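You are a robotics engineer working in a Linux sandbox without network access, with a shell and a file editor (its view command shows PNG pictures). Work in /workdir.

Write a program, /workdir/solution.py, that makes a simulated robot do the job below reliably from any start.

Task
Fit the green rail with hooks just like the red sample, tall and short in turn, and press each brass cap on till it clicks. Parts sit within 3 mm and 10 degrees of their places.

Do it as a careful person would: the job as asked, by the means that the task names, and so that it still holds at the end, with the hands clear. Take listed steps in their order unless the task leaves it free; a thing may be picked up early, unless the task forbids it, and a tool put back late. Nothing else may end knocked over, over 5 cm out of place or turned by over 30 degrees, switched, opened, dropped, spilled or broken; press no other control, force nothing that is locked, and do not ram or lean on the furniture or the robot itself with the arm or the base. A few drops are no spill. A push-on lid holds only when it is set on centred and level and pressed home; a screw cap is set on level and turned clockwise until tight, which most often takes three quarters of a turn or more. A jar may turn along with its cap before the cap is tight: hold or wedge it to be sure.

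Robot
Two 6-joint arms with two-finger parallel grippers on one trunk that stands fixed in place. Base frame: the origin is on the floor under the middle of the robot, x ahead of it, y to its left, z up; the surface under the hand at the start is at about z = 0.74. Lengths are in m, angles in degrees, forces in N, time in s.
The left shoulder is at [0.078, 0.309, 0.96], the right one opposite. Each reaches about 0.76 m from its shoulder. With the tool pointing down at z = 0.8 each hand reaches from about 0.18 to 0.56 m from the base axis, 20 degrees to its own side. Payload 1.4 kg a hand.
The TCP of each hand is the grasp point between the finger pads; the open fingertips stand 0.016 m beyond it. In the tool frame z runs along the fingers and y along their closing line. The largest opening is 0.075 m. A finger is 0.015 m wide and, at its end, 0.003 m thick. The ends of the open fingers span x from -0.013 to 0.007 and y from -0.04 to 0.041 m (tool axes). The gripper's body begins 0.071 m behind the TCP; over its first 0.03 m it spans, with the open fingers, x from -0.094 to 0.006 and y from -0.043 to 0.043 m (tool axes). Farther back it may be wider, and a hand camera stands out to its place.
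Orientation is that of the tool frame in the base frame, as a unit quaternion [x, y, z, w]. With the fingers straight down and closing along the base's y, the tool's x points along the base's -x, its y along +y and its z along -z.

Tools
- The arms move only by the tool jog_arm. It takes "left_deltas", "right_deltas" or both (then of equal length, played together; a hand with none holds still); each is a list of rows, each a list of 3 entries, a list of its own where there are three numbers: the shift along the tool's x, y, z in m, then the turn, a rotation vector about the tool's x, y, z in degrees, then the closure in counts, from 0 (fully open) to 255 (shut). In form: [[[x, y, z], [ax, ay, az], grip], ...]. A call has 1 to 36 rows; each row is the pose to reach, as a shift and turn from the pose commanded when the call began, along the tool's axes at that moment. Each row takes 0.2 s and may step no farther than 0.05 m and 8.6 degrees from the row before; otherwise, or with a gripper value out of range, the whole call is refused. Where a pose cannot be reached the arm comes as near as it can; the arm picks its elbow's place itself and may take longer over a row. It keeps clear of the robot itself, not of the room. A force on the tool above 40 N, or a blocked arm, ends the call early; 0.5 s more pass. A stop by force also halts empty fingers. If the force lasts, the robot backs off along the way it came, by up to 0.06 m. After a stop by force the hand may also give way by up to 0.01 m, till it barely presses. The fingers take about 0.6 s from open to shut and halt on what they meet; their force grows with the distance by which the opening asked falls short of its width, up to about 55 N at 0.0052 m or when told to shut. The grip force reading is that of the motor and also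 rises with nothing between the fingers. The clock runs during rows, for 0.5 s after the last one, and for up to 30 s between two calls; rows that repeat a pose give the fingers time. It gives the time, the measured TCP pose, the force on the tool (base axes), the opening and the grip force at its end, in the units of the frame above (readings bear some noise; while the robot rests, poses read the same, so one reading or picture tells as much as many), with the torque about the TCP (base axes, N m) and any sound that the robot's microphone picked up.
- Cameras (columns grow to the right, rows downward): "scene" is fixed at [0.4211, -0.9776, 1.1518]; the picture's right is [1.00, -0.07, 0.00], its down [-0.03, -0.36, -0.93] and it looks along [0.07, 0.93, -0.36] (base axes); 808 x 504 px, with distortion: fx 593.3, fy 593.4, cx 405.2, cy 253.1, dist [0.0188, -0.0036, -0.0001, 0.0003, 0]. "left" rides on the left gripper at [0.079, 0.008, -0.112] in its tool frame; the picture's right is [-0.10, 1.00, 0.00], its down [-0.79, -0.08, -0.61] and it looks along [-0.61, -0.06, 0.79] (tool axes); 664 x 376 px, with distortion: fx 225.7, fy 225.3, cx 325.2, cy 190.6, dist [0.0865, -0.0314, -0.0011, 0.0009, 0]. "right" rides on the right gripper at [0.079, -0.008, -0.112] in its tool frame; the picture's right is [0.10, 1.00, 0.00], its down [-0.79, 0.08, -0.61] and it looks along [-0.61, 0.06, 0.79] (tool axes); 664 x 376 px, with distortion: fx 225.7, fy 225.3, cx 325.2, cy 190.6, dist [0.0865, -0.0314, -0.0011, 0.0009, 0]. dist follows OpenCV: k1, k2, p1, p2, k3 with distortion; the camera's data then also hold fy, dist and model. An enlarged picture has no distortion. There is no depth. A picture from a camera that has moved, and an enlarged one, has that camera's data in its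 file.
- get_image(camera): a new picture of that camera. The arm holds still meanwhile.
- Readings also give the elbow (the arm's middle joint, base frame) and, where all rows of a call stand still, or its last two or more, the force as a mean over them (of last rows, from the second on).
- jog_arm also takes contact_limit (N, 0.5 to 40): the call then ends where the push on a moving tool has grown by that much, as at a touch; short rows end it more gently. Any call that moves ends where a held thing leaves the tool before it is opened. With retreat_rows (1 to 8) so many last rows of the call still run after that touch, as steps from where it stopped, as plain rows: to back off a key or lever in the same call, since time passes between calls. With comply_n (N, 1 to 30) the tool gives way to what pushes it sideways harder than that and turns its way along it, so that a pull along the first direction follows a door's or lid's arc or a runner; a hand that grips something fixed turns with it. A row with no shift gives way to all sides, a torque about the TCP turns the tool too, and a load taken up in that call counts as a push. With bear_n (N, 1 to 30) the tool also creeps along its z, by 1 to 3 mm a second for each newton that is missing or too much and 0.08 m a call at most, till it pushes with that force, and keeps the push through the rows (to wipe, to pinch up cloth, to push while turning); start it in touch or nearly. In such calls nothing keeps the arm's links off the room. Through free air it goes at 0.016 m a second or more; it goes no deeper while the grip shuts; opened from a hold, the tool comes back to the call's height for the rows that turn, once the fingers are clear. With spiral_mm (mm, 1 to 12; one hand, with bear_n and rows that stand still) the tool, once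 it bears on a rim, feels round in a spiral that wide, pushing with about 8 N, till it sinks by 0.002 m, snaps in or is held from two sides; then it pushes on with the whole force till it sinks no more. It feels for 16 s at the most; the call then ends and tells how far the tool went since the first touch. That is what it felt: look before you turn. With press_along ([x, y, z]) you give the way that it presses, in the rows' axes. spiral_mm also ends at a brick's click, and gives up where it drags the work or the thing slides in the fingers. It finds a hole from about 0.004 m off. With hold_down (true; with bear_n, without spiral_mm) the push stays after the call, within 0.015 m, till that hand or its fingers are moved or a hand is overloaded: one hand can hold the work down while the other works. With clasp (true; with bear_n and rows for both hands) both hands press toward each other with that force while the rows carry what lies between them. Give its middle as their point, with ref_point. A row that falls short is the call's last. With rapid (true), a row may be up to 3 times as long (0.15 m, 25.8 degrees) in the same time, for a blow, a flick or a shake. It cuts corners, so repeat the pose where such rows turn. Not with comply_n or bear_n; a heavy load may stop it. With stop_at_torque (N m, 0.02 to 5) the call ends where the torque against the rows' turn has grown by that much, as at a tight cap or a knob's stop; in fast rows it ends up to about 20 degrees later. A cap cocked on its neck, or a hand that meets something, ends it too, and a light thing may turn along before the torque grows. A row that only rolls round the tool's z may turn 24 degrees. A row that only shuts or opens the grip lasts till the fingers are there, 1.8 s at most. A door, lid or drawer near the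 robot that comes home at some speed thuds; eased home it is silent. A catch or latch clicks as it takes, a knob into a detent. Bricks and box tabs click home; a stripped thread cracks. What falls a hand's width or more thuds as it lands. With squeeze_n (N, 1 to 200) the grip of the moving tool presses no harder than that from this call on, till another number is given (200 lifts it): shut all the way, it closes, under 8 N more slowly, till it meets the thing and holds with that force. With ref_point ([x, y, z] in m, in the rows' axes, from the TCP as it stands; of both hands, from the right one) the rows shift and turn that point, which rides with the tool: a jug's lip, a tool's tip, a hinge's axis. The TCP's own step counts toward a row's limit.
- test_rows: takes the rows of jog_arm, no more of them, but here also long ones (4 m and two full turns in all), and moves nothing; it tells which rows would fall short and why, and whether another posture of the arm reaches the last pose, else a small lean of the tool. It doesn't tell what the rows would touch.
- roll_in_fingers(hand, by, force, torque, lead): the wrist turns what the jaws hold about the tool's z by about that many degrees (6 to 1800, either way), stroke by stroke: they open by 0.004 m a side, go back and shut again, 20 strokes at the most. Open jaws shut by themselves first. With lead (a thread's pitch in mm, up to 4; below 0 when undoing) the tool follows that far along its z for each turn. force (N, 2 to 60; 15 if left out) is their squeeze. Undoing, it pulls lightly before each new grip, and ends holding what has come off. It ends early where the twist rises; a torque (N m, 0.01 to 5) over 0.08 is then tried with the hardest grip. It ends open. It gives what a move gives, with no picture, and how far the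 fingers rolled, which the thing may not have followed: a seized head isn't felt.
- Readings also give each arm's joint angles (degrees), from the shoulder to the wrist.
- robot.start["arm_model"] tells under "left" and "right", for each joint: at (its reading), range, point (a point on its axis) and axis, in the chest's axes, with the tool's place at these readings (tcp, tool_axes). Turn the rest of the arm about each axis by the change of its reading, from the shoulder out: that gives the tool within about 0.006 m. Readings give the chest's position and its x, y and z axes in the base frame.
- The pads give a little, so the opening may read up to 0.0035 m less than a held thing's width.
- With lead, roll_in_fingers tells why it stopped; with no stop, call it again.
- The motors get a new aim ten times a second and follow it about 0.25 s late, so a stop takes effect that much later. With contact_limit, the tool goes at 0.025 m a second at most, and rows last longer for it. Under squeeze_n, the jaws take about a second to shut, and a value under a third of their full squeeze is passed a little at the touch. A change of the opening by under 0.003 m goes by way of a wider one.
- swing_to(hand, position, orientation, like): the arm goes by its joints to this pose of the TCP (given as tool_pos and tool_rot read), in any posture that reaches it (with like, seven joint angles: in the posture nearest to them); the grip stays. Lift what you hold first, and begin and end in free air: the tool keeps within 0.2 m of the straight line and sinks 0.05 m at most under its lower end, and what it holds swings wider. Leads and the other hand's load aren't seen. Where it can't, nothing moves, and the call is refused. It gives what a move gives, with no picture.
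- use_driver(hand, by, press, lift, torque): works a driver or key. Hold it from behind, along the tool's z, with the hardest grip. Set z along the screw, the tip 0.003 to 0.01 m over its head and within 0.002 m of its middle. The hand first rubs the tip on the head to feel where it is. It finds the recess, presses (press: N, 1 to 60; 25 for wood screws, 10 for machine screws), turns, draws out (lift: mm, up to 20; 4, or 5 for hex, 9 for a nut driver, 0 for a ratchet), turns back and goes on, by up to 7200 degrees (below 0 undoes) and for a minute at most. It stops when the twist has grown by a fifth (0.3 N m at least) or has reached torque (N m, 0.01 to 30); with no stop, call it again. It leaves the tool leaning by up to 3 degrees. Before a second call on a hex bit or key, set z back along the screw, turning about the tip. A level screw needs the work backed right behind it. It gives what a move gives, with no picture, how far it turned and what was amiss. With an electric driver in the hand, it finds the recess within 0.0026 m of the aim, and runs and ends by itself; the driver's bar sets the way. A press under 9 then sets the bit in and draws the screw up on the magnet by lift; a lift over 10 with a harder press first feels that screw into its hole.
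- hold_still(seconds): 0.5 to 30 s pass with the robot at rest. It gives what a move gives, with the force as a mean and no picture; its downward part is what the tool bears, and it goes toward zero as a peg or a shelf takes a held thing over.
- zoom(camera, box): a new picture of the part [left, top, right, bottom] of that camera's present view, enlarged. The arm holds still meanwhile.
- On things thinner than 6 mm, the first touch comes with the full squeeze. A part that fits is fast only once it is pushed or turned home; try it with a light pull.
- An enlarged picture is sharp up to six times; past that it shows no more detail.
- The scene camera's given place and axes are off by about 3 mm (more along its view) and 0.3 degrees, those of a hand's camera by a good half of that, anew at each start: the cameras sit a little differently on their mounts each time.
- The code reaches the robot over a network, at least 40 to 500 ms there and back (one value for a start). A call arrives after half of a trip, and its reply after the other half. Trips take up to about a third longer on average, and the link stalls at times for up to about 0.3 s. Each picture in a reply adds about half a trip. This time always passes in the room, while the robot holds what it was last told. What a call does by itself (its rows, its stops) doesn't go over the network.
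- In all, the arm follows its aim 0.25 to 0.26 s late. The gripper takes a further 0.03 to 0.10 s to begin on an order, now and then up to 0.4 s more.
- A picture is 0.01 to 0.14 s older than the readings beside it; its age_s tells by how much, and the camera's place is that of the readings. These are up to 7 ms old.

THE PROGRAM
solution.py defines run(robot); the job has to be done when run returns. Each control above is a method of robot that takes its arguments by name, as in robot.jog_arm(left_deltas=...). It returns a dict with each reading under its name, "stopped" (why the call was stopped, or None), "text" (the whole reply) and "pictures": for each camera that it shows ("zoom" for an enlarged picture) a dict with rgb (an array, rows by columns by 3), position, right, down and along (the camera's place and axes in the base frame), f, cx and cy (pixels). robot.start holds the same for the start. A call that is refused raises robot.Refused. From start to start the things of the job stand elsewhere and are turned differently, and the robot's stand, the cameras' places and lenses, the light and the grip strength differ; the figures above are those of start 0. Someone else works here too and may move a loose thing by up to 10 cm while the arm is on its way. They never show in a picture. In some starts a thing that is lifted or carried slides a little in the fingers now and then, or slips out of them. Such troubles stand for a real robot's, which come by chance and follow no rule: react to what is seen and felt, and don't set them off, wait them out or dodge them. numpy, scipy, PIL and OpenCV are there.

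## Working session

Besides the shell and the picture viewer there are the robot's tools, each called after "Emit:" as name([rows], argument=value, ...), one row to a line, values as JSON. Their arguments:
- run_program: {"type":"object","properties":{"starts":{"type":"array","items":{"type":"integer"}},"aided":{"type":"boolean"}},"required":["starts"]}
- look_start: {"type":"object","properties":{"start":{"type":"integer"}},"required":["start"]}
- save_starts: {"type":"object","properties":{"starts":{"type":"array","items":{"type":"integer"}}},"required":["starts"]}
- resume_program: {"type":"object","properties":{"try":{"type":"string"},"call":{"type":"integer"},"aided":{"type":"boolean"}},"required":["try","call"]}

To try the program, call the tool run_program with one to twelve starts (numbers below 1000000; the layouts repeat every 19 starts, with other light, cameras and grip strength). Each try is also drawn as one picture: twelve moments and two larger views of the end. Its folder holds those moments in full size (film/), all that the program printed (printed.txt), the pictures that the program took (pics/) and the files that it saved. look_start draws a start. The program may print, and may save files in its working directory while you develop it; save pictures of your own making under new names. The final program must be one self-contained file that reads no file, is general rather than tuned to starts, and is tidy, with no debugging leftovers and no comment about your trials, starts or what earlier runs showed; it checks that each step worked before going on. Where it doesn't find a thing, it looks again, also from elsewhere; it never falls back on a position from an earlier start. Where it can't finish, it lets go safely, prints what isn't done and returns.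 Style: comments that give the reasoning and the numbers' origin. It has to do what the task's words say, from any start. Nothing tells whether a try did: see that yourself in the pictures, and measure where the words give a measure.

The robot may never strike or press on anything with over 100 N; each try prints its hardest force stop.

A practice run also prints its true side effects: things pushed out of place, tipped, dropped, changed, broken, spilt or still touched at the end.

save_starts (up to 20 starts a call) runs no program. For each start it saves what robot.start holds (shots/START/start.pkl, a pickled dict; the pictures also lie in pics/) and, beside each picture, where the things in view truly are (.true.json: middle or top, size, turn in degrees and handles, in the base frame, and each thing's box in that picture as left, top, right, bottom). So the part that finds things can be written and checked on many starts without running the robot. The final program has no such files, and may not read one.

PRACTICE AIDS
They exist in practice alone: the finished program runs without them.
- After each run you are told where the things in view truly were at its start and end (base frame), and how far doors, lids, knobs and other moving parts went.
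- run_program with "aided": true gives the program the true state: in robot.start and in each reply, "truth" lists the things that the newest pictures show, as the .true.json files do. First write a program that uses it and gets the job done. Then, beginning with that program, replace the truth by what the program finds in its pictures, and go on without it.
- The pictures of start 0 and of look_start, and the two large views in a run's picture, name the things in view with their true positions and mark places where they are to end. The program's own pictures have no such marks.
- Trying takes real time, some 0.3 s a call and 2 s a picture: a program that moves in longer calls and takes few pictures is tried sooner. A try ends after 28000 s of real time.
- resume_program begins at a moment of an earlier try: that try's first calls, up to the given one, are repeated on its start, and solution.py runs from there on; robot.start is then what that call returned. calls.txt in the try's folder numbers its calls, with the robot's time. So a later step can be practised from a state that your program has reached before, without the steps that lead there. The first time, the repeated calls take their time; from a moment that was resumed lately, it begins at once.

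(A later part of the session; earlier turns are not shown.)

```bash
cd /workdir && cat src/01_basics.py src/02_picture.py
```

```text
"""Fit the green rail with five wire hooks, tall and short in turn, and click a brass cap onto each stud.

The joint readings are off by a centimetre and some degrees, while a stud must be met within 2 mm.
So each arm is first calibrated by looking at the rail from several sides. The loose parts are then
found by fitting their shapes to enlarged pictures from the hand cameras. A part that cannot go to
its stud in one move (it lies on its side, is upside down, points the wrong way, or only the other
arm reaches the stud) is set down on a free spot in a better pose and taken again.

Lengths are in metres unless multiplied by MM, and poses are 4 x 4 matrices. Sizes of the work were
measured in enlarged pictures; those of the hand come from the robot's description and from pictures.
"""
import re
from contextlib import suppress
from functools import cached_property, lru_cache
from itertools import product

import cv2
import numpy as np
from scipy.ndimage import uniform_filter1d
from scipy.optimize import linear_sum_assignment
from scipy.spatial.distance import cdist
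from scipy.spatial.transform import Rotation

MM = 0.001
DEG = np.pi / 180
X, Y, Z = np.eye(3)

# Heights. The calibration ties them to the rail as it is seen, so the table may be a little off.
TABLE_Z = 0.740
BOARD_Z = TABLE_Z + 12 * MM
FRAME_Z = BOARD_Z + 8 * MM         # the wooden frame that holds the rail
GROOVE_Z = BOARD_Z + 12 * MM       # where a hook's foot lies
RAIL_Z = GROOVE_Z + 1.5 * MM
STUD_Z = GROOVE_Z + 9 * MM
CLEAR_Z = GROOVE_Z + 70 * MM       # all that travels stays above this, 19 mm over a tall hook on the rail

# Plan sizes in the rail's frame: origin at its middle, y along it, x toward the side with the studs.
RAIL_HALF = np.array([28.7, 200.7]) * MM
FRAME_HALF = RAIL_HALF + 13 * MM
BOARD_X, BOARD_HALF_Y = (-52 * MM, 488 * MM), 440 * MM
SAMPLE_X = 370 * MM                # beyond this stands the red sample, whose parts are left alone
STUDS = np.array([[14 * MM, 84 * MM * i, STUD_Z] for i in range(-2, 3)])
STAND_X, STAND_Z = 0.19, 0.90      # front and top of the robot's own stand (base frame)

MAX_OPENING = 75 * MM
TIP_Z = 16 * MM                    # the fingertips, beyond the TCP


class Failed(Exception):
    """A step did not work; the text says which."""


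# ---------------------------------------------------------------- geometry

def unit(v):
    return v / np.maximum(np.linalg.norm(v, axis=-1, keepdims=True), 1e-12)


def dot(a, b):
    return np.sum(a * b, axis=-1)


def rot(vector):
    """Rotation matrices from rotation vectors (radians)."""
    vector = np.array(vector, float)
    return Rotation.from_rotvec(vector.reshape(-1, 3)).as_matrix().reshape(vector.shape + (3,))


def rotvec(matrix):
    return Rotation.from_matrix(matrix[..., :3, :3]).as_rotvec()


def pose(place=(0, 0, 0), turn=np.eye(3)):
    place = np.asarray(place, float)
    out = np.zeros(np.broadcast_shapes(place.shape[:-1], turn.shape[:-2]) + (4, 4))
    out[..., :3, :3], out[..., :3, 3], out[..., 3, 3] = turn, place, 1
    return out


def inv(frame):
    return np.linalg.inv(frame)


def apply(frame, points):
    """Points given in a frame (or in each of many frames), in the frame's parent."""
    points = np.asarray(points, float)
    if points.ndim == 1:
        return frame[..., :3, :3] @ points + frame[..., :3, 3]
    return points @ np.swapaxes(frame[..., :3, :3], -1, -2) + frame[..., None, :3, 3]


def shifted(frame, shift):
    return pose(frame[..., :3, 3] + shift, frame[..., :3, :3])


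def twisted(frame, twist, centre):
    """The frame, turned about centre by twist[3:] and shifted by twist[:3]."""
    turn = rot(twist[3:])
    return pose(centre + twist[:3] - turn @ centre, turn) @ frame


def apart(a, b):
    """Distance and angle between two poses."""
    return np.linalg.norm(a[:3, 3] - b[:3, 3]), np.linalg.norm(rotvec(inv(a) @ b))


def steps_between(start, goal, count):
    """So many even steps straight from one pose to another."""
    twist = np.r_[goal[:3, 3] - start[:3, 3], rotvec(goal @ inv(start))]
    return [twisted(start, twist * (i + 1) / count, start[:3, 3]) for i in range(count)]


def pointing_down(heading, lean=0.0):
    """A tool orientation whose camera looks toward heading, the fingers leaning that way by lean."""
    return rot(Z * heading) @ rot(-Y * lean) @ np.diag([-1.0, 1, -1])


def along_line(corners, spacing):
    """Evenly spaced points on a polyline, and its direction at each."""
    corners = np.asarray(corners, float)
    length = np.r_[0, np.cumsum(np.linalg.norm(np.diff(corners, axis=0), axis=1))]
    ends = np.linspace(0, length[-1], int(round(length[-1] / spacing)) + 1)
    ends = np.stack([np.interp(ends, length, column) for column in corners.T], 1)
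    return (ends[1:] + ends[:-1]) / 2, unit(np.diff(ends, axis=0))


def ground(rail, points, margin=0.0):
    """Height of the fixed things under the points, each thing taken as wider by margin."""
    x, y = np.moveaxis((points[..., :2] - rail[:2, 3]) @ rail[:2, :2], -1, 0)
    on_board = (x > BOARD_X[0] - margin) & (x < BOARD_X[1] + margin) & (abs(y) < BOARD_HALF_Y + margin)
    height = np.where(on_board, BOARD_Z, TABLE_Z)
    for half, top in ((FRAME_HALF, FRAME_Z), (RAIL_HALF, RAIL_Z)):
        height = np.where((abs(x) < half[0] + margin) & (abs(y) < half[1] + margin), top, height)
    return np.where(points[..., 0] < STAND_X + margin, STAND_Z, height)


# ---------------------------------------------------------------- the hand's shape

# A finger is a flat-faced wedge. Per row: tool z, its back and front edge in tool x, its thickness.
FINGER = np.array([[16, -6, 5, 3], [14, -9, 6.5, 3.5], [0, -22, 6.5, 7], [-29, -48, 6.5, 16],
                   [-43, -68, 6.5, 22], [-50, -94, 6.5, 24], [-68, -94, 6.5, 26]]) * MM
# The rest of the hand as boxes: pose in the tool frame, and half sizes.
HAND_BOXES = [(pose(np.array(middle) * MM, rot(-Y * tilt * DEG)), np.array(half) * MM) for middle, half, tilt in (
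    ((-44, 0, -83), (50, 43, 12), 0),        # slide
    ((-52, 0, -148), (38, 32, 53), 0),       # motors
    ((29, 0, -121), (43, 13, 6), 0),         # the camera's stalk
    ((83, 0, -117), (11, 20, 11), 38))]      # camera
CORNERS = np.array(list(product((-1, 1), repeat=3)))


def finger_outline(heights):
    """Back edge, front edge and thickness of a finger at heights along the tool's z."""
    return [np.interp(-heights, -FINGER[:, 0], column) for column in FINGER.T[1:]]


def finger_sections(opening, side, heights):
    """The four corners of a finger's cross-section at each of the heights (tool frame)."""
    back, front, thick = finger_outline(heights)
    inner = np.full(len(heights), opening / 2)
    corners = ((back, inner), (front, inner), (front, inner + thick), (back, inner + thick))
    return np.stack([np.stack([x, side * y, heights], 1) for x, y in corners], 1)


def within_fingers(points):
    """How deep points (tool frame) lie inside the fingers' outline, as seen along the closing line."""
    back, front, _ = finger_outline(points[..., 2])
    # The back edge runs at 42 degrees, whose cosine is 0.75.
    return np.minimum.reduce([0.75 * (points[..., 0] - back), front - points[..., 0], TIP_Z - points[..., 2],
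                              points[..., 2] - FINGER[-1, 0]])


def hand_distance(points, opening):
    """Distance of points (tool frame) from the hand; 0 inside it."""
    beside = abs(points[..., 1]) - opening / 2
    beside = np.maximum(-beside, beside - finger_outline(points[..., 2])[2])
    distance = np.hypot(np.maximum(-within_fingers(points), 0), np.maximum(beside, 0))
    for frame, half in HAND_BOXES:
        outside = np.maximum(abs((points - frame[:3, 3]) @ frame[:3, :3]) - half, 0)
        distance = np.minimum(distance, np.linalg.norm(outside, axis=-1))
    return distance


def hand_corners(opening, heights=FINGER[:, 0]):
    """The points of the hand that can meet the ground first."""
    fingers = [finger_sections(opening, side, heights).reshape(-1, 3) for side in (-1, 1)]
    return np.vstack(fingers + [apply(frame, CORNERS * half) for frame, half in HAND_BOXES])


# ---------------------------------------------------------------- pictures

RAIL_COLOUR = (0.38, -0.35)        # log(G/R) and log(B/G) of the rail's paint under an average cast


def white_balance(rgb):
    """Channel gains that undo a camera's colour cast, taking the rail's green as the reference."""
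    pixels = rgb.reshape(-1, 3).astype(np.float32) + 1
    pixels = pixels[(pixels[:, 1] > 1.28 * pixels[:, 0]) & (pixels[:, 1] > 60)]
    if len(pixels) < 300:
        return np.ones(3, np.float32)
    red, green, blue = np.log(pixels[pixels[:, 1] >= np.median(pixels[:, 1])]).T
    return np.exp([np.median(green - red) - RAIL_COLOUR[0], 0,
                   RAIL_COLOUR[1] - np.median(blue - green)]).astype(np.float32)


def camera_pose(shot):
    axes = np.stack([shot["right"], shot["down"], shot["along"]], 1)
    return pose(shot["position"], Rotation.from_matrix(axes).as_matrix())


def zoom_box(shot, direction, times):
    """The box of a camera's full view that enlarges it so many times around a direction (camera axes)."""
    size = np.array(shot["rgb"].shape[1::-1])
    middle = direction[:2] / max(direction[2], 1e-3) * shot["f"] + [shot["cx"], shot["cy"]]
    half = size / 2 / times
    middle = np.clip(middle, half, size - half)
    return [int(round(v)) for v in np.r_[middle - half, middle + half]]


def picture_map(method):
    """A property that is kept only for the last few pictures, as each map takes a megabyte."""
    return property(lru_cache(4)(method))


class Picture:
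    """An enlarged (hence undistorted) picture. Its maps are colour ratios, which shade leaves alone."""

    def __init__(self, shot, camera, gains, distance):
        self.camera, self.f, self.middle = camera, shot["f"], np.array([shot["cx"], shot["cy"]])
        self.scale = self.f / distance                       # pixels per metre where it was aimed
        self.raw, self.gains = shot["rgb"], gains
        self.clear = np.ones(self.raw.shape[:2], np.float32)  # 0 where the hand hides the view
        self.dark_wire = False                               # wire that lies along the pads mirrors their black
        self.read = self.mount = None                        # the hand's pose as read, and the camera's on the hand

    def hide_hand(self, tool, opening):
        for side in (-1, 1):
            rings = self.project(apply(tool, finger_sections(opening, side, FINGER[:, 0])))[0]
            for piece in np.concatenate([rings[:-1], rings[1:]], 1):
                cv2.fillConvexPoly(self.clear, cv2.convexHull(np.round(piece).astype(np.int32)), 0)
        body = np.array(list(product((-94, 7), (-50, 50), (-58, -130)))) * MM
        body = np.round(self.project(apply(tool, body))[0]).astype(np.int32)
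        cv2.fillConvexPoly(self.clear, cv2.convexHull(body), 0)

    @picture_map
    def rgb(self):
        """The added 4 keeps the grain of near-black pixels out of the ratios."""
        return cv2.GaussianBlur(self.raw.astype(np.float32) * self.gains, (0, 0), 0.7) + 4

    @picture_map
    def green(self):
        """About 0.38 on the rail and -0.2 on wood."""
        return np.log(self.rgb[..., 1] / self.rgb[..., 0])

    @picture_map
    def yellow(self):
        """About 0 on steel, 0.35 on wood and on the rail, 0.6 to 2 on brass."""
        return np.log(self.rgb[..., 1] / self.rgb[..., 2])

    @picture_map
    def light(self):
        return np.log(self.rgb.mean(2))

    @picture_map
    def dark(self):
        """How much darker a pixel is than the lit ground, as a log ratio: over 0.8 on the fingers."""
        return np.percentile(self.light, 80) - self.light

    @picture_map
    def colour(self):
        """How far a pixel is from the bluish grey of steel."""
        return np.minimum(np.hypot(self.green - 0.05, self.yellow + 0.05), 0.6)

    def around(self, layer):
        """A map's median over the centimetre around each pixel."""
        width = int(np.clip(6 * MM * self.scale, 5, 40)) * 2 + 1
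        low, step = layer.min(), (np.ptp(layer) + 1e-3) / 255
        return cv2.medianBlur(np.round((layer - low) / step).astype(np.uint8), width) * step + low

    @picture_map
    def wire(self):
        """How much greyer a pixel is than its surroundings. Upright wire mirrors the wood's colour
        but not its brightness, so a difference in that counts too."""
        shade = self.around(self.light) - self.light
        return self.around(self.colour) - self.colour + 0.2 * np.minimum(np.maximum(shade, -0.5 * shade), 0.4)

    @picture_map
    def steel(self):
        """0 to 1; near-black pixels have no colour to go by."""
        bright = np.clip((self.rgb[..., 2] - 22) / 14, 0, 1)
        steel = np.clip((self.wire - 0.045) / 0.09, 0, 1) * bright
        return np.maximum(steel, np.clip((self.dark - 0.5) / 0.3, 0, 1) if self.dark_wire else 0) * self.clear

    @picture_map
    def brass(self):
        """0 to 1. Deep shade on wood is yellowish too, so dark pixels need a higher ratio."""
        ratio = np.log((np.minimum(self.rgb[..., 0], self.rgb[..., 1] * 1.35) + 5) / (self.rgb[..., 2] + 5))
        return np.clip((ratio - 0.62) / 0.4, 0, 1)

    def project(self, points):
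        """Pixels of the points, and pixels per metre at each."""
        local = (points - self.camera[:3, 3]) @ self.camera[:3, :3]
        scale = self.f / np.maximum(local[..., 2], 0.01)
        return local[..., :2] * scale[..., None] + self.middle, scale

    def at_height(self, pixels, height):
        """Where the pixels' lines of sight reach a height."""
        flat = (np.asarray(pixels) - self.middle) / self.f
        ray = np.concatenate([flat, np.ones_like(flat[..., :1])], -1) @ self.camera[:3, :3].T
        length = (height - self.camera[2, 3]) / np.minimum(ray[..., 2], -1e-3)
        return self.camera[:3, 3] + ray * length[..., None]

    def sample(self, layer, pixels):
        """A map's values at pixels of any array shape; 0 outside the picture."""
        flat = np.clip(pixels, -9, 9999).reshape(-1, 2).astype(np.float32)
        padded = np.r_[flat, np.zeros((1024 - len(flat) % 1024, 2), np.float32)].reshape(-1, 1024, 2)
        return cv2.remap(layer, padded, None, cv2.INTER_LINEAR).ravel()[:len(flat)].reshape(pixels.shape[:-1])

    def shows(self, points):
        return self.sample(self.clear, self.project(points)[0]) > 0.99

    def normals(self, points, directions):
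        """Unit normals in the picture of lines that run through the points in the directions."""
        run = unit(self.project(points + directions * MM)[0] - self.project(points)[0])
        return np.stack([run[..., 1], -run[..., 0]], -1)

    def profiles(self, layer, points, normals, offsets):
        pixels, scale = self.project(points)
        return self.sample(layer, pixels[:, None] + (normals * scale[:, None])[:, None] * offsets[:, None])

    def slopes(self, points, normals, centre):
        """How far each point seems to move along its normal for a twist about centre."""
        flat = (self.project(points)[0] - self.middle) / self.f
        push = np.c_[normals, -dot(normals, flat)] @ self.camera[:3, :3].T
        return np.c_[push, np.cross(points - centre, push)]


def best_offsets(response, offsets, reach):
    """Per profile, the offset and height of its peak; near peaks are preferred to far ones."""
    inside = abs(offsets) <= reach
    index = np.argmax(np.where(inside, response * (1 - 0.35 * (offsets / reach) ** 2), -9), 1)
    before, peak, after = (response[np.arange(len(index)), index + k] for k in (-1, 0, 1))
    between = np.clip((after - before) / np.maximum(2 * (2 * peak - before - after), 1e-6), -0.5, 0.5)
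    return offsets[index] + between * (offsets[1] - offsets[0]), peak


def find_edges(picture, layer, points, normals, reach):
    """Where, along each outward normal, a 0-to-1 map falls; and by how much."""
    step = max(0.6 / picture.scale, reach / 60)
    offsets = np.arange(-int(reach / step) - 10, int(reach / step) + 11) * step
    values = uniform_filter1d(picture.profiles(layer, points, normals, offsets), 5, axis=1)
    clear = uniform_filter1d(picture.profiles(picture.clear, points, normals, offsets), 15, axis=1) > 0.999
    return best_offsets((np.roll(values, 3, 1) - np.roll(values, -3, 1)) * clear, offsets, reach)


def normal_equations(picture, marks, centre, reach):
    """Least-squares terms for the twist that moves a model's points onto the marks found for them."""
    points, normals, offsets, weights = marks
    slopes = picture.slopes(points, normals, centre)
    noise = 0.25 * MM + 0.7 / picture.project(points)[1]       # the model's own error and 0.7 pixels
    weights = weights / noise ** 2 / (1 + (offsets / (0.3 * reach)) ** 2)
    return slopes.T * weights @ slopes, slopes.T * weights @ offsets


def refine(shape, picture, frame, spread, reaches=(3, 3, 2, 1.5, 1, 1), axes=np.eye(3)):
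    """Fit a shape's pose to a picture, seeking its marks within each of the reaches (mm) in turn.
    spread: how far the given pose may be off, along and about the axes."""
    centre, start = apply(frame, shape.centre), frame
    root = np.kron(np.eye(2), axes) / spread
    firmness, twist = root @ root.T, np.zeros(6)
    for reach in np.array(reaches) * MM:
        matrix, vector = normal_equations(picture, shape.marks(picture, frame, reach), centre + twist[:3], reach)
        trust = min(1.0, (MM / reach) ** 2)                     # far marks are often the wrong ones
        twist = twist + np.linalg.solve(firmness + trust * matrix, trust * vector - firmness @ twist)
        frame = twisted(start, twist, centre)
    return frame
```

```bash
cd /workdir && cat src/03_shapes.py src/05_finding.py
```

```text
# ---------------------------------------------------------------- shapes

def rail_marks(picture, rail, reach, bare_studs):
    """Marks on the rail's green outline and on the steel tips of its bare studs."""
    corners = np.array([[1, -1], [1, 1], [-1, 1], [-1, -1], [1, -1]]) * RAIL_HALF
    edge, run = along_line(np.c_[corners, np.full(5, RAIL_Z)], 4 * MM)
    keep = (abs(edge[:, 1, None] - STUDS[:, 1]).min(1) > 13 * MM)          # grooves notch the outline
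    keep &= (RAIL_HALF - abs(edge[:, :2])).max(1) > 8 * MM
    edge, run = apply(rail, edge[keep]), run[keep] @ rail[:3, :3].T
    normals = -picture.normals(edge, run)
    # On a side that faces the camera, the green reaches down to the wooden frame.
    low = edge + Z * (FRAME_Z - RAIL_Z)
    facing = dot(picture.project(low)[0] - picture.project(edge)[0], normals) > 0
    edge = np.where(facing[:, None], low, edge)
    offsets, fall = find_edges(picture, np.clip((picture.green + 0.12) / 0.42, 0, 1), edge, normals, reach)
    marks = [(edge, normals, offsets, (fall > 0.55) * np.where(facing, 0.15, 0.4))]

    for tip in apply(rail, STUDS[bare_studs] - Z * MM) if reach < 8 * MM else []:
        pixel, scale = picture.project(tip)
        line = np.linspace(-1, 1, 41) * (reach + 5 * MM)
        grid = np.stack(np.meshgrid(line, line), -1)
        yellow = picture.sample(picture.yellow, pixel + grid * scale)
        steel = np.clip((np.median(yellow) - yellow - 0.08) / 0.08, 0, 1)
        area = steel.sum() * (line[1] - line[0]) ** 2
        alone = steel.sum() - steel[2:-2, 2:-2].sum() < 1
        # The 6 mm cone covers 28 square millimetres from above, less from the side.
        if picture.sample(picture.clear, pixel + grid * scale).min() > 0.99 and alone and 8 < area / MM ** 2 < 45:
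            middle = (grid * steel[..., None]).sum((0, 1)) / steel.sum()
            marks.append((np.array([tip, tip]), np.eye(2), middle, np.full(2, 3.0)))
    return tuple(np.concatenate(column) for column in zip(*marks))


class Fingertips:
    """The ends of the open fingers as their own camera sees them: they show how it sits on its mount."""
    centre = Z * TIP_Z

    def __init__(self, opening):
        rows = []                            # a point on the outline, the outline's run, and the way out
        for side in (-1, 1):
            rows += [([x * MM, side * opening / 2, TIP_Z], X, -side * Y) for x in range(-4, 4)]
            rows += [([5.6 * MM, side * (opening / 2 + y * MM), TIP_Z - 0.6 * MM], Y, X) for y in (0.7, 1.1, 1.5, 1.9)]
        self.points, self.runs, self.outward = (np.array(column) for column in zip(*rows))

    def marks(self, picture, tool, reach):
        points = apply(tool, self.points)
        normals = picture.normals(points, self.runs @ tool[:3, :3].T)
        outward = picture.project(apply(tool, self.points + self.outward * MM))[0] - picture.project(points)[0]
        normals *= np.sign(dot(normals, outward))[:, None]
        offsets, fall = find_edges(picture, 1 - np.exp(-picture.dark), points, normals, reach)
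        return points, normals, offsets, np.clip((fall - 0.15) / 0.2, 0, 1)


class Hook:
    """Bent wire. Origin: on the ground between the two uprights; x runs along the foot to the eye."""
    radius = 1.2 * MM
    half_gauge = 5.9 * MM
    eye = np.array([30.7, 0, 0]) * MM        # the middle of the eye, where the stud belongs
    bar_x = 25.4 * MM
    bend = np.array([6.5, 9.6]) * MM         # the top leans forward by the first over the second
    width = 2 * (half_gauge + radius)
    spacing = 1.6 * MM                       # of the points that stand for the wire: less than its thickness
    least_match, good_match = 0.62, 0.9
    squeeze = 20                             # N: ample for a few grams of wire

    def __init__(self, name, height):
        self.name, self.height = name, height
        r, g, top = self.radius, self.half_gauge, height - self.radius
        arc = [[self.eye[0] + g * np.cos(a), g * np.sin(a), r] for a in np.linspace(0, np.pi / 2, 7)]
        cut = 1.3 * MM                       # stands for the rounded corners
        half = np.array(arc + [[cut, g, r], [0, g, r + cut], [0, g, top - self.bend[1]],
                               [self.bend[0] - cut / 2, g, top - cut], [self.bend[0], g - cut, top]])
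        loop = along_line(np.r_[half, half[::-1] * [1, -1, 1]], self.spacing)
        bar = along_line([[self.bar_x, r - g, r], [self.bar_x, g - r, r]], self.spacing)
        self.points, self.runs = np.r_[loop[0], bar[0]], np.r_[loop[1], bar[1]]
        self.centre = self.points.mean(0)
        self.distant = np.linalg.norm(self.points[:, None] - self.points, axis=2) > 7 * MM

    def marks(self, picture, frame, reach):
        """The middle of the grey line that lies nearest to each point of the wire."""
        points = apply(frame, self.points)
        normals = picture.normals(points, self.runs @ frame[:3, :3].T)
        count = int(reach / (0.2 * MM)) + 14
        offsets = np.arange(-count, count + 1) * 0.2 * MM
        wire = picture.profiles(picture.wire, points, normals, offsets)
        beside = uniform_filter1d(wire, 5, axis=1)
        left, right = np.roll(beside, 9, 1), np.roll(beside, -9, 1)
        ridge = uniform_filter1d(wire, 11, axis=1) - (left + right) / 4 - np.maximum(left, right) / 2
        ridge *= picture.profiles(picture.clear, points, normals, offsets)
        offsets, height = best_offsets(ridge, offsets, reach)
        # Where two wires run together in the picture, the middle of their joint line is neither's.
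        pixels, scale = picture.project(points)
        near = np.linalg.norm(pixels[:, None] - pixels, axis=2) < 3 * MM * scale
        weights = np.clip((height - 0.02) / 0.08, 0, 1) * np.where((near & self.distant).any(1), 0.15, 1)
        return points, normals, offsets, weights * picture.shows(points)

    def cover(self, picture, frame, margin):
        """The pixels that it takes up."""
        pixels, scale = picture.project(apply(frame, self.points))
        mask = np.zeros(picture.clear.shape, np.uint8)
        for pixel, radius in zip(np.round(pixels * 4), (self.radius + margin) * scale * 4 + 2):
            cv2.circle(mask, (int(pixel[0]), int(pixel[1])), int(radius), 1, -1, shift=2)
        return mask > 0

    def match(self, picture, frame):
        """0 to 1: how much of the wire in view lies on steel."""
        points = apply(frame, self.points)
        steel = picture.sample(picture.steel, picture.project(points[picture.shows(points)])[0])
        return np.sqrt(steel).sum() / max(len(steel), 20)


class Cap:
    """A brass dome on a short cylinder. Origin: the middle of its flat face, where the hole is."""
    name = "cap"
    radius = 0.0                             # its points lie on its surface
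    width, height = 22 * MM, 14 * MM
    band = 8.7 * MM                          # height of the cylinder
    hole_radius = 4.3 * MM
    least_match, good_match = 0.3, 0.65
    squeeze = 200                            # no limit, as it is pressed on through the grip
    outline = np.array([[11, 0], [11, 8.7], [9.9, 10.9], [6.1, 13.4], [0, 14]]) * MM      # radius and height

    def __init__(self):
        rings = np.r_[[[5 * MM, 0], [self.width / 2, self.band / 2]], self.outline]
        self.circle = rot(np.outer(np.arange(24) * 15 * DEG, Z)) @ X
        self.points = np.vstack([self.circle * r + Z * z for r, z in rings])
        self.centre = Z * self.height / 2

    def silhouette(self, picture, frame):
        """Points of its outline as the camera sees it, and the outward normals in the picture."""
        sight = apply(frame, self.centre) - picture.camera[:3, 3]
        across = unit(np.cross(sight, picture.camera[:3, 0]))
        outward = rot(np.outer(np.arange(60) * 6 * DEG, unit(sight))) @ across
        axis = frame[:3, 2]
        # Tangent planes pass through the camera, so their normals lean toward it.
        normal = unit(outward - sight * 10 * MM / dot(sight, sight))
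        radial = normal - np.outer(normal @ axis, axis)
        reach = np.c_[np.linalg.norm(radial, axis=1), normal @ axis] @ self.outline.T
        r, z = self.outline[reach.argmax(1)].T
        points = frame[:3, 3] + unit(radial) * r[:, None] + np.outer(z, axis)
        return points, picture.normals(points, np.cross(sight, outward))

    def marks(self, picture, frame, reach):
        points, normals = self.silhouette(picture, frame)
        offsets, fall = find_edges(picture, picture.brass, points, normals, reach)
        # Blur lets the brighter ground eat about a pixel into the brass.
        return points, normals, offsets + 1.1 / picture.project(points)[1], np.clip((fall - 0.15) / 0.5, 0, 1)

    def cover(self, picture, frame, margin):
        """The pixels that it takes up."""
        points, normals = self.silhouette(picture, frame)
        pixels, scale = picture.project(points)
        outline = np.round((pixels + normals * margin * scale[:, None]) * 4).astype(np.int32)
        mask = np.zeros(picture.clear.shape, np.uint8)
        return cv2.fillConvexPoly(mask, cv2.convexHull(outline), 1, shift=2) > 0

    def match(self, picture, frame):
        """0 to 1: how much of the outline in view lies on an edge of brass."""
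        points, _, offsets, weights = self.marks(picture, frame, 1.5 * MM)
        near = np.exp(-0.5 * (offsets / (0.2 * MM + 0.6 / picture.project(points)[1])) ** 2)
        return (near * weights).sum() / max(picture.shows(points).sum(), 20)


TALL, SHORT, CAP = Hook("tall hook", 50.7 * MM), Hook("short hook", 28.8 * MM), Cap()


# ---------------------------------------------------------------- finding things

# The ways in which a part can rest on a flat surface, as turns from the way it stands on the rail.
HOOK_RESTS = {"upright": np.eye(3), "back": rot(-Y * 90 * DEG), "left side": rot(X * 90 * DEG),
              "right side": rot(-X * 90 * DEG)}
RESTS = {CAP: {"upright": np.eye(3), "rim": rot(Y * 90 * DEG), "dome": rot(Y * 180 * DEG)},
         TALL: {**HOOK_RESTS, "ends": rot(Y * 122 * DEG)}, SHORT: {**HOOK_RESTS, "ends": rot(Y * 139 * DEG)}}

# How far a pose may be off before a fit (x, y, z, then the turns about them).
RESTING = np.r_[10 * MM, 10 * MM, 4 * MM, 0.7 * DEG, 0.7 * DEG, 20 * DEG]
LEANING = np.r_[10 * MM, 10 * MM, 4 * MM, np.full(3, 20 * DEG)]
SEEN_BEFORE = np.r_[np.full(3, 2.5 * MM), np.full(3, 0.7 * DEG)]
STILL_THERE = 0.3                            # least match of a part at its known pose, even if its uprights do not show
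CLOSE = 2.4 / MM                             # pixels per metre from which a view counts as close


def find_rail(picture):
    """The rail's pose from the green patch of its size, or None."""
    outlines, _ = cv2.findContours((picture.green > 0.22).astype(np.uint8), cv2.RETR_LIST, cv2.CHAIN_APPROX_NONE)
    for outline in sorted(outlines, key=cv2.contourArea, reverse=True)[:12]:
        plan = picture.at_height(outline[:, 0], RAIL_Z - 2 * MM)[:, :2].astype(np.float32)
        middle, (a, b), angle = cv2.minAreaRect(plan)
        if 0.365 < max(a, b) < 0.45 and 0.045 < min(a, b) < 0.08 and cv2.contourArea(plan) > 0.65 * a * b:
            heading = (angle + (90 if a > b else 0) + 90) % 180 - 90
            return pose([*middle, 0], rot(Z * heading * DEG))
    return None


class Part:
    def __init__(self, shape, frame, rest, pictures=()):
        self.shape, self.pose, self.pictures = shape, frame, list(pictures)
        self.rest = rest                     # a key of RESTS, "leaning", "held" or "fitted"
        self.match = 0.0                     # how well its shape fitted the newest of its pictures

    @property
    def centre(self):
        return apply(self.pose, self.shape.centre)

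    @property
    def points(self):
        return apply(self.pose, self.shape.points)

    def refitted(self, picture):
        """Its pose in another picture, whose camera is not placed quite alike."""
        return refine(self.shape, picture, self.pose, SEEN_BEFORE, (6, 4, 3, 2, 1.5, 1, 1))

    def match_in(self, picture):
        return self.shape.match(picture, self.refitted(picture))

    @cached_property
    def sure(self):
        """Whether close views bear its pose out: one for a part that stands upright, else two."""
        close = [picture for picture in self.pictures if picture.project(self.centre)[1] > CLOSE]
        return sum(self.match_in(picture) > self.shape.good_match for picture in close) > (self.rest != "upright")

    def gap(self, rail):
        """How far it floats over the ground."""
        return (self.points[:, 2] - self.shape.radius - ground(rail, self.points, -1.5 * MM)).min()

    def has_prop(self, rail, others):
        """Whether a step or another part is near enough to lean on."""
        step = ground(rail, self.points, 6 * MM).max() > ground(rail, self.points, -6 * MM).min()
        on_rail = ground(rail, self.centre) == RAIL_Z
        return step or on_rail or any(cdist(self.points, other.points).min() < 6 * MM for other in others)


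def set_on(picture, shape, turns, pixel, level):
    """Poses with the given turns that touch a level surface and have their middle at a pixel."""
    lowest = ((shape.points - shape.centre) @ np.swapaxes(turns, -1, -2))[..., 2].min(-1) - shape.radius
    return pose(picture.at_height(pixel, level - lowest) - turns @ shape.centre, turns)


def levels_at(picture, rail, pixel):
    """The surfaces that a thing at a pixel may stand on: more than one near the board's edge."""
    near = picture.at_height(pixel, BOARD_Z + 5 * MM) + np.array([0 * X, X, -X, Y, -Y]) * 0.02
    return [level for level in np.unique(ground(rail, near)) if level not in (FRAME_Z, STAND_Z)] or [TABLE_Z]


def hook_guesses(picture, rail, steel, box, leaning):
    """The likeliest few poses of a hook within a box of the steel map, by trying them all coarsely."""
    pixel = box[:2] + box[2:] / 2
    scale = picture.project(picture.at_height(pixel, BOARD_Z + 0.01))[1]
    wide = cv2.GaussianBlur(np.sqrt(steel), (0, 0), 1.3 * MM * scale)
    span = np.maximum(box[2:] / 2 - 18 * MM * scale, 0) + 12 * MM * scale
    shifts = np.array(list(product(*(np.arange(-s, s, max(2 * MM * scale, s / (7 if leaning else 12))) for s in span))))
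    pixel = np.average(np.argwhere(steel)[:, ::-1], axis=0, weights=steel[steel > 0])
    levels, guesses, random = levels_at(picture, rail, pixel), [], np.random.default_rng(0)

    def scores(shape, turns, shifts):
        """For each turn (last axis) and shift: how much more wire lies on steel than off it."""
        pixels = picture.project(apply(set_on(picture, shape, turns, pixel, levels[0]), shape.points[::3]))[0]
        spots = (pixels[..., 0] + 1j * pixels[..., 1]).astype(np.complex64)
        # Points that fall together in the picture share one vote.
        votes = 1 / (abs(spots[:, None] - spots[:, :, None]) < 2.4 * MM * scale).sum(2)
        return np.array([dot(picture.sample(wide, pixels + shift[..., None, :]) - 0.22, votes) for shift in shifts])

    for shape in (TALL, SHORT):
        if leaning:
            groups = {"leaning": Rotation.random(2000, random_state=0).as_matrix()}
        else:
            groups = {name: rot(np.outer(np.arange(0, 360, 8) * DEG, Z)) @ turn for name, turn in RESTS[shape].items()}
        for rest, turns in groups.items():
            table = scores(shape, turns, shifts)
            best = np.argsort(-table.max(0))[:120 if leaning else 1]
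            turns, places, values = turns[best], shifts[table.argmax(0)[best]], table.max(0)[best]
            # So few turns in space lie some 15 degrees apart, so each of the best climbs on by random steps.
            for size in np.geomspace(1, 0.2, 150 if leaning else 0):
                new_turns = rot(random.normal(0, 10 * DEG * size, (len(best), 3))) @ turns
                new_places = places + random.normal(0, 2.5 * MM * scale * size, places.shape)
                new_values = scores(shape, new_turns, [new_places])[0]
                up = new_values > values
                turns[up], places[up], values[up] = new_turns[up], new_places[up], new_values[up]
            guesses += [(values[i], shape, rest, turns[i], pixel + places[i]) for i in np.argsort(-values)[:8]]
    guesses.sort(key=lambda guess: -guess[0])
    return [(shape, rest, set_on(picture, shape, turn, at, level))
            for _, shape, rest, turn, at in guesses[:12 if leaning else 4] for level in levels]


def cap_guesses(picture, rail, pixel, leaning):
    headings = rot(np.outer(np.arange(0, 360, 60) * DEG, Z))
    if leaning:
        turns = [("leaning", heading @ rot(Y * tilt * DEG)) for heading in headings for tilt in (40, 140)]
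    else:
        turns = [(rest, RESTS[CAP][rest]) for rest in ("upright", "dome")]
        turns += [("rim", heading @ RESTS[CAP]["rim"]) for heading in headings]
    return [(CAP, rest, set_on(picture, CAP, turn, pixel, level))
            for rest, turn in turns for level in levels_at(picture, rail, pixel)]


def hole_evidence(picture, frame):
    """-0.5 to 0.5: whether a cap's hole shows its sharp rim where this pose has it; 0 if it faces away."""
    if unit(frame[:3, 3] - picture.camera[:3, 3]) @ frame[:3, 2] < 0.3:
        return 0.0
    points = apply(frame, CAP.circle * (CAP.hole_radius - 0.5 * MM))
    normals = picture.normals(points, np.cross(Z, CAP.circle) @ frame[:3, :3].T)
    count = int(0.9 * MM * picture.scale) + 2
    light = picture.profiles(picture.light, points, normals, np.arange(-count, count + 1) / picture.scale)
    sharpness = np.median(abs(np.diff(light, 2, axis=1)).max(1))
    return np.clip((sharpness - 0.03) / 0.05, 0, 1) - 0.5


def evidence(picture, shape, frame, free):
    """How well a pose explains a picture, about 1 at best. free: the pixels that no other part takes."""
    if shape is CAP:
        return shape.match(picture, frame) + 0.4 * hole_evidence(picture, frame)
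    scale = picture.project(apply(frame, shape.centre))[1]
    steel = picture.steel[shape.cover(picture, frame, 0.0) & free & (picture.clear > 0)]
    # A short hook shows about 280 square millimetres of wire.
    return (np.sqrt(steel) - 0.4).sum() / scale ** 2 / (0.6 * 280 * MM ** 2)


def best_fit(guesses, pictures, free, rail, others):
    """Fit the guesses to the newest picture (the first); earlier ones help to choose among the best."""
    fits = []
    for shape, rest, frame in guesses:
        frame = refine(shape, pictures[0], frame, LEANING if rest == "leaning" else RESTING, (5, 4, 3, 2, 1.5, 1, 1))
        part = Part(shape, frame, rest, pictures)
        # Parts neither float nor sink, most stand upright, and none leans on nothing.
        doubt = max(abs(part.gap(rail)) - 4 * MM, 0) / (40 * MM)
        doubt += {"upright": 0, "leaning": 0.07, "rim": 0.1}.get(rest, 0.03)
        doubt += 0.25 * (rest == "leaning" and not part.has_prop(rail, others))
        fits.append([evidence(pictures[0], shape, frame, free), doubt, part])
    fits = sorted(fits, key=lambda fit: fit[1] - fit[0])[:6]
    for fit in fits:
        part = fit[2]
        # Its size in one picture gives the distance less well than the ground on which it lies.
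        sight = part.centre - pictures[0].camera[:3, 3]
        part.match = part.shape.match(pictures[0], part.pose)
        part.pose = shifted(part.pose, -sight * np.clip(part.gap(rail), -8 * MM, 8 * MM) / sight[2])
        earlier = [max(evidence(old, part.shape, part.refitted(old), True), 0) for old in pictures[1:]]
        fit[0] = np.average([fit[0]] + earlier, weights=[picture.project(part.centre)[1] ** 2 for picture in pictures])
    score, doubt, part = max(fits, key=lambda fit: fit[0] - fit[1])
    return score - doubt, part


class Table:
    """What is known of the parts: those still loose, and those on the rail."""

    def __init__(self, rail):
        self.rail, self.loose, self.fitted = rail, [], []
        self.mishaps = []                    # the hand's pose wherever a step went wrong

    def obstacles(self, but=None):
        return [part for part in self.loose + self.fitted if part is not but]

    def near(self, place, distance):
        return [part for part in self.loose if np.linalg.norm(part.centre - place) < distance]

    def in_play(self, place):
        """Whether a loose part may be there: on the table, and not at the sample."""
        return place[0] > STAND_X and abs(place[1]) < 0.85 and apply(inv(self.rail), place)[0] < SAMPLE_X

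    def observe(self, picture):
        """Bring the list of loose parts up to date for all that a picture shows well."""
        free = np.ones(picture.clear.shape, bool)
        fixed_steel = np.zeros(free.shape, np.uint8)         # a loose cap may lie on this
        for part in self.fitted:
            if picture.shows(part.points).any():
                cover = part.shape.cover(picture, part.pose, 2.5 * MM)
                if part.shape is CAP:
                    free &= ~cover
                else:
                    fixed_steel |= cover
        for pixel, scale in zip(*picture.project(apply(self.rail, STUDS - Z * 2 * MM))):
            cv2.circle(fixed_steel, (int(pixel[0]), int(pixel[1])), int(5 * MM * scale), 1, -1)
        found = self.find_caps(picture, free)
        found += self.find_hooks(picture, free & (fixed_steel == 0))
        for old in list(self.loose):
            again = [new for new in found if (new.shape is CAP) == (old.shape is CAP)
                     and np.linalg.norm(new.centre - old.centre) < 0.015]
            if not again and (not self.well_seen(picture, old.points, 0.97) or self.trace_of(picture, old)):
                continue
            # From afar, or from a side where a hook hides itself or mirrors the table, a view overrules no good one.
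            telling = picture.project(old.centre)[1] > CLOSE and any(
                new.match > new.shape.good_match or (new.shape, new.rest) == (old.shape, old.rest) for new in again)
            if not telling and old.sure and old.match_in(picture) > STILL_THERE:
                found = [new for new in found if new not in again]
            else:
                self.loose.remove(old)
        self.loose += found

    @staticmethod
    def well_seen(picture, points, share):
        """In view, from no flatter than 17 degrees, and with the wire over two pixels wide."""
        sight = points.mean(0) - picture.camera[:3, 3]
        sharp = picture.f / np.linalg.norm(sight) > 0.9 / MM
        return sharp and unit(sight)[2] < -0.3 and picture.shows(points).mean() >= share

    @staticmethod
    def trace_of(picture, part):
        """Whether its metal, or brass that hides it, is still where it was."""
        layer = picture.brass if part.shape is CAP else np.maximum(picture.steel, picture.brass)
        return layer[part.shape.cover(picture, part.pose, MM)].mean() > (0.45 if part.shape is CAP else 0.3)

    def identify(self, picture, free, place, is_cap, guesses):
        """The part that best explains a patch. guesses(leaning) gives the poses to start from."""
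        known = [part for part in self.loose if (part.shape is CAP) == is_cap
                 and np.linalg.norm(np.cross(part.centre - place, unit(place - picture.camera[:3, 3]))) < 0.02]
        known.sort(key=lambda part: np.linalg.norm(part.centre - place))
        starts = [(part.shape, part.rest, part.pose) for part in known] + guesses(False)
        others = self.obstacles(known[0] if known else None)
        # If it has moved, the earlier pictures mislead: then the new one must do alone.
        for earlier in [part.pictures[:2] for part in known[:1] if part.pictures] + [[]]:
            score, part = best_fit(starts, [picture] + earlier, free, self.rail, others)
            if part.match < 0.9 or part.rest != "upright" or part.has_prop(self.rail, others):
                other = best_fit(guesses(True), [picture] + earlier, free, self.rail, others)
                part = other[1] if other[0] > score else part
            if part.match > part.shape.least_match:
                return part
        return None

    def find_caps(self, picture, free):
        mask = ((picture.brass > 0.45) & free & (picture.clear > 0)).astype(np.uint8)
        cv2.drawContours(mask, cv2.findContours(mask, cv2.RETR_EXTERNAL, cv2.CHAIN_APPROX_NONE)[0], -1, 1, -1)
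        found = []
        for _ in range(12):
            depth = cv2.distanceTransform(np.pad(mask, 1), cv2.DIST_L2, 5)[1:-1, 1:-1]
            _, radius, _, pixel = cv2.minMaxLoc(depth)
            if radius < 4:
                break
            place = picture.at_height(pixel, BOARD_Z + 4 * MM)
            cv2.circle(mask, pixel, int(radius * 1.2), 0, -1)
            # The thickest place of a cap's patch is 7 to 11 mm from its edge, less if a highlight cuts in.
            if radius < 4.5 * MM * picture.project(place)[1] or not self.in_play(place):
                continue
            if not self.well_seen(picture, place + CAP.points - CAP.centre, 0.8):
                continue
            part = self.identify(picture, free, place, True,
                                 lambda leaning: cap_guesses(picture, self.rail, pixel, leaning))
            if part and all(np.linalg.norm(part.centre - other.centre) > 12 * MM for other in found):
                found.append(part)
                cover = CAP.cover(picture, part.pose, 0.7 * MM)
                mask[cover], free[cover] = 0, False
        return found

    def find_hooks(self, picture, free):
        found, left = [], free.copy()
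        gap = np.ones((int(5 * MM * picture.scale) + 1,) * 2, np.uint8)     # joins a hook's pieces
        for _ in range(10):
            steel = picture.steel * left
            strong = cv2.medianBlur(((steel > 0.6) & (picture.colour < 0.3)).astype(np.uint8), 3)
            count, labels, boxes, middles = cv2.connectedComponentsWithStats(cv2.dilate(strong, gap))
            places = picture.at_height(np.nan_to_num(middles), BOARD_Z + 6 * MM)
            areas = np.bincount(labels[strong > 0], minlength=count) / picture.project(places)[1] ** 2
            areas *= [self.in_play(place) and self.well_seen(picture, place[None], 0.0) for place in places]
            best = areas.argmax()
            if areas[best] < 50 * MM ** 2:
                break
            patch = cv2.dilate((labels == best).astype(np.uint8), gap, iterations=14) * steel
            part = self.identify(picture, free, places[best], False,
                                 lambda leaning: hook_guesses(picture, self.rail, patch, boxes[best, :4], leaning))
            if (part and self.well_seen(picture, part.points, 0.8)
                    and evidence(picture, part.shape, part.pose, free) > 0.3):
                found.append(part)
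                cover = part.shape.cover(picture, part.pose, 1.2 * MM)
                free, left = free & ~cover, left & ~cover
            else:
                left &= labels != best
        return found
```

```bash
cd /workdir && cat src/07_job.py
```

```text
# ---------------------------------------------------------------- looking around

SIGHT = np.array([-np.sin(17 * DEG), 0, np.cos(17 * DEG)])    # middle of the view that the fingers leave free
PATTERN = (TALL, SHORT, TALL, SHORT, TALL)                    # as on the red sample


def bearing(arm, point):
    return np.arctan2(*(point - arm.linkage.base)[1::-1])


def viewpoints(arm, point, distance, headings, leans=(15, 5, 25, -5, 35, 45, 55), sides=(0,)):
    """Reachable poses from which the arm's camera has a point in its free view. Angles in degrees,
    the headings counted from the way that the arm stretches toward the point."""
    turns = np.array([rot(Z * bearing(arm, point)) @ rot(-Y * lean * DEG) @ rot(X * side * DEG)
                      @ pointing_down(heading * DEG) for heading, lean, side in product(headings, leans, sides)])
    tools = pose(point - turns @ (arm.mount[:3, 3] + SIGHT * distance), turns)
    corners = apply(tools, hand_corners(MAX_OPENING))
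    floor = np.where(corners[..., 0] < STAND_X + 0.03, STAND_Z + 0.03, CLEAR_Z)
    return tools[(arm.room(tools) > 14 * DEG) & (corners[..., 2] > floor).all(1)]


class Workplace:
    """Both arms, the table, and the ways of finding out what is where."""

    def __init__(self, robot):
        self.robot = robot
        self.arms = [Arm(robot, "left"), Arm(robot, "right")]
        self.rail = self.table = self.busy = None
        self.seats = []                      # the five hooks and then the five caps, as they belong
        self.lost = 0                        # parts that a whole search did not find: sought again when needed

    @property
    def bare_studs(self):
        return [index for index in range(5) if self.seats[index] not in self.table.fitted]

    def other(self, arm):
        return self.arms[arm is self.arms[0]]

    def park(self, arm):
        """Fold the arm away on its own side."""
        heading = arm.sign * 35 * DEG
        place = arm.linkage.base * [1, 1, 0] + rot(Z * heading) @ [0.26, 0, 0.97]
        arm.set_opening(MAX_OPENING)
        arm.travel(pose(place, pointing_down(heading)))

    def use(self, arm):
        """Only one arm is over the table at a time."""
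        if self.busy not in (None, arm):
            self.park(self.busy)
        self.busy = arm
        arm.set_opening(MAX_OPENING)

    def prepare(self):
        for arm in self.arms:
            self.park(arm)
        self.locate_rail()
        for arm in self.arms:
            self.calibrate(arm)
            # The narrow rail leaves heights away from it in doubt by up to a centimetre; touch settles them.
            for x, y in ((0.34, 0.3), (0.62, 0.3), (0.56, 0.03)):
                self.feel_ground(arm, np.array([x, arm.sign * y, BOARD_Z]))
            for part in self.table.loose:
                part.pictures = [picture for picture in part.pictures if picture.mount is not arm.mount]
            self.survey(arm, (0.35, 0.5, 0.65), (0.12, 0.38), 0)

    def locate_rail(self):
        """Roughly: the calibration then counts every place from this pose of the rail."""
        shot = self.robot.start["pictures"]["scene"]
        rail = find_rail(Picture(shot, camera_pose(shot), np.ones(3, np.float32), 1.0))
        for y, arm in product((0.05, 0.25), self.arms):
            if rail is None:
                point = np.array([0.47, arm.sign * y, RAIL_Z])
                self.use(arm)
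                arm.travel(viewpoints(arm, point, 0.38, [arm.sign * 25])[0])
                rail = find_rail(arm.look(point, 1.1))
        if rail is None:
            raise Failed("the green rail is not to be seen")
        self.rail, self.table = rail, Table(rail)
        self.seats = [seat(rail, shape, index % 5) for index, shape in enumerate(PATTERN + (CAP,) * 5)]

    def calibrate(self, arm):
        """Look at the rail from postures that differ as much as possible."""
        self.use(arm)
        middle = apply(self.rail, [0, arm.sign * 0.06, RAIL_Z])
        square_on = (rotvec(self.rail)[2] - bearing(arm, middle)) / DEG
        tools = viewpoints(arm, middle, 0.36, [square_on, 0], (15, 25, 35, 45))
        if not len(tools):
            raise Failed(f"the rail is out of the {arm.side} arm's reach")
        for tool in tools:
            arm.travel(tool)
            offset = arm.measure_mount()
            log("mount", arm.side, None if offset is None else offset * 1000)
            if offset is not None:
                arm.mount = shifted(arm.mount, offset)
                break
        arm.gains = white_balance(arm.look(middle, 3).raw)
        pictures, postures, point = [], [], middle
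        weights = np.array([2, 1, 1, 1, 2, 0.7])         # joints that have less travel count more
        for _ in range(9):
            arm.travel(tool)
            pictures.append(arm.look(point, 1.5 if pictures else 1.2))
            arm.calibration.learn(pictures[-1], self.rail, self.bare_studs, (40, 40, 25, 12, 6, 3, 2, 2))
            postures.append(arm.linkage.angles(tool) * weights)
            views = [(tool, stud) for stud in apply(self.rail, STUDS) for distance in (0.24, 0.31)
                     for tool in viewpoints(arm, stud, distance, range(-90, 91, 45), range(-10, 41, 10), (-25, 0, 25))]
            gaps = cdist(arm.linkage.angles(np.array([tool for tool, _ in views])) * weights, postures).min(1)
            tool, point = views[gaps.argmax()]
        # Early views were matched from far off. Start afresh with each picture already nearly in place.
        rough = arm.calibration.errors
        arm.calibration.forget()
        good = 0
        for picture in pictures:
            arm.calibration.travelled(0.3)
            good += arm.calibration.learn(picture, self.rail, self.bare_studs, (6, 3, 2, 2), rough)
        log("calibrated", good, abs(arm.calibration.errors / arm.calibration.SPREAD).max())
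        if good < 5:
            raise Failed(f"the {arm.side} arm could not be calibrated on the rail")

    def feel_ground(self, arm, near):
        """Touch a free spot lightly with the fingertips."""
        self.view(near, 0.28, [0], 1.9, arm)
        spot = free_spots(self.table, None, near[None, :2])[0]
        tools = [pose(spot - turn[:, 2] * TIP_Z, turn)
                 for turn in (pointing_down(bearing(arm, spot), lean * DEG) for lean in (10, 20, 30, 40))]
        tools = [tool for tool in tools if arm.room(tool) > 22 * DEG]
        if not tools or np.linalg.norm(spot - near) > 0.12:
            return
        arm.set_opening(CAP.width)
        arm.travel(shifted(tools[0], Z * 14 * MM))
        if arm.lower(26 * MM, 4, 2 * MM):
            corners = hand_corners(arm.opening)
            # Under that push the joints bend by half a millimetre, which their motors do not read.
            arm.calibration.touched(arm.read, corners[apply(arm.tool, corners)[:, 2].argmin()], spot[2] - 0.5 * MM)
        arm.rise()

    def aim(self, point, distance, headings, arm=None):
        """Turn a camera on a point from the first heading that can be reached. Returns its arm, or None."""
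        arm = arm or self.arms[int(point[1] < 0)]
        tools = viewpoints(arm, point, distance, headings)
        if not len(tools):
            return None
        self.use(arm)
        arm.travel(tools[0])
        return arm

    def view(self, point, distance, headings, times, arm=None):
        """Look at a point and note what is there."""
        arm = self.aim(point, distance, headings, arm)
        if arm:
            self.table.observe(arm.look(point, times))

    def survey(self, arm, xs, ys, heading):
        for row, y in enumerate(ys):
            for x in xs[::-1 if row % 2 else 1]:
                point = np.array([x, arm.sign * y, BOARD_Z])
                self.view(point, 0.3, [heading - bearing(arm, point) / DEG, 0], 1.9, arm)

    def inspect(self, place):
        """Look at the part near a place from one side after another, till its pose is beyond doubt."""
        for heading in (-35, 35, 0, -75, 75):
            self.view(place, 0.235, [heading], 3.2)
            if all(part.sure for part in self.table.near(place, 0.03)):
                break

    def missing(self):
        """How many parts are nowhere on the list."""
        shapes = [part.shape for part in self.table.obstacles()]
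        return sum(max([seat.shape for seat in self.seats].count(shape) - shapes.count(shape), 0) for shape in RESTS)

    def take_stock(self, near=None):
        """Make sure of all doubtful parts and search for missing ones: near a place, then ever wider."""
        grid = [np.array([x, y, BOARD_Z]) for y in (-0.38, -0.12, 0.12, 0.38) for x in (0.33, 0.48, 0.63)]
        looks = []
        if near is not None:
            looks = [(near + shift * 0.1, 0) for shift in (0 * X, X, -X)]
            grid.sort(key=lambda point: (point[1] * near[1] < 0) + np.linalg.norm(point - near))
        looks += [(point, 30) for point in grid]
        looks += [(np.array([x, y, BOARD_Z]), -30)
                  for y in np.arange(-0.7, 0.71, 0.2) for x in (0.27, 0.42, 0.57, 0.72, 0.8)]
        inspected = []
        for point, heading in [(None, 0)] + looks:
            if point is not None:
                self.view(point, 0.3, [heading, 0], 2.0)
            for part in sorted(self.table.loose, key=lambda part: -part.centre[1] * self.busy.sign):
                # Each look renews the list, so a part is known by its place.
                doubtful = not all(now.sure for now in self.table.near(part.centre, 0.02))
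                if doubtful and all(np.linalg.norm(part.centre - place) > 0.02 for place in inspected):
                    inspected.append(part.centre)
                    self.inspect(part.centre)
            if self.missing() <= self.lost:
                break
        self.lost = self.missing()
```

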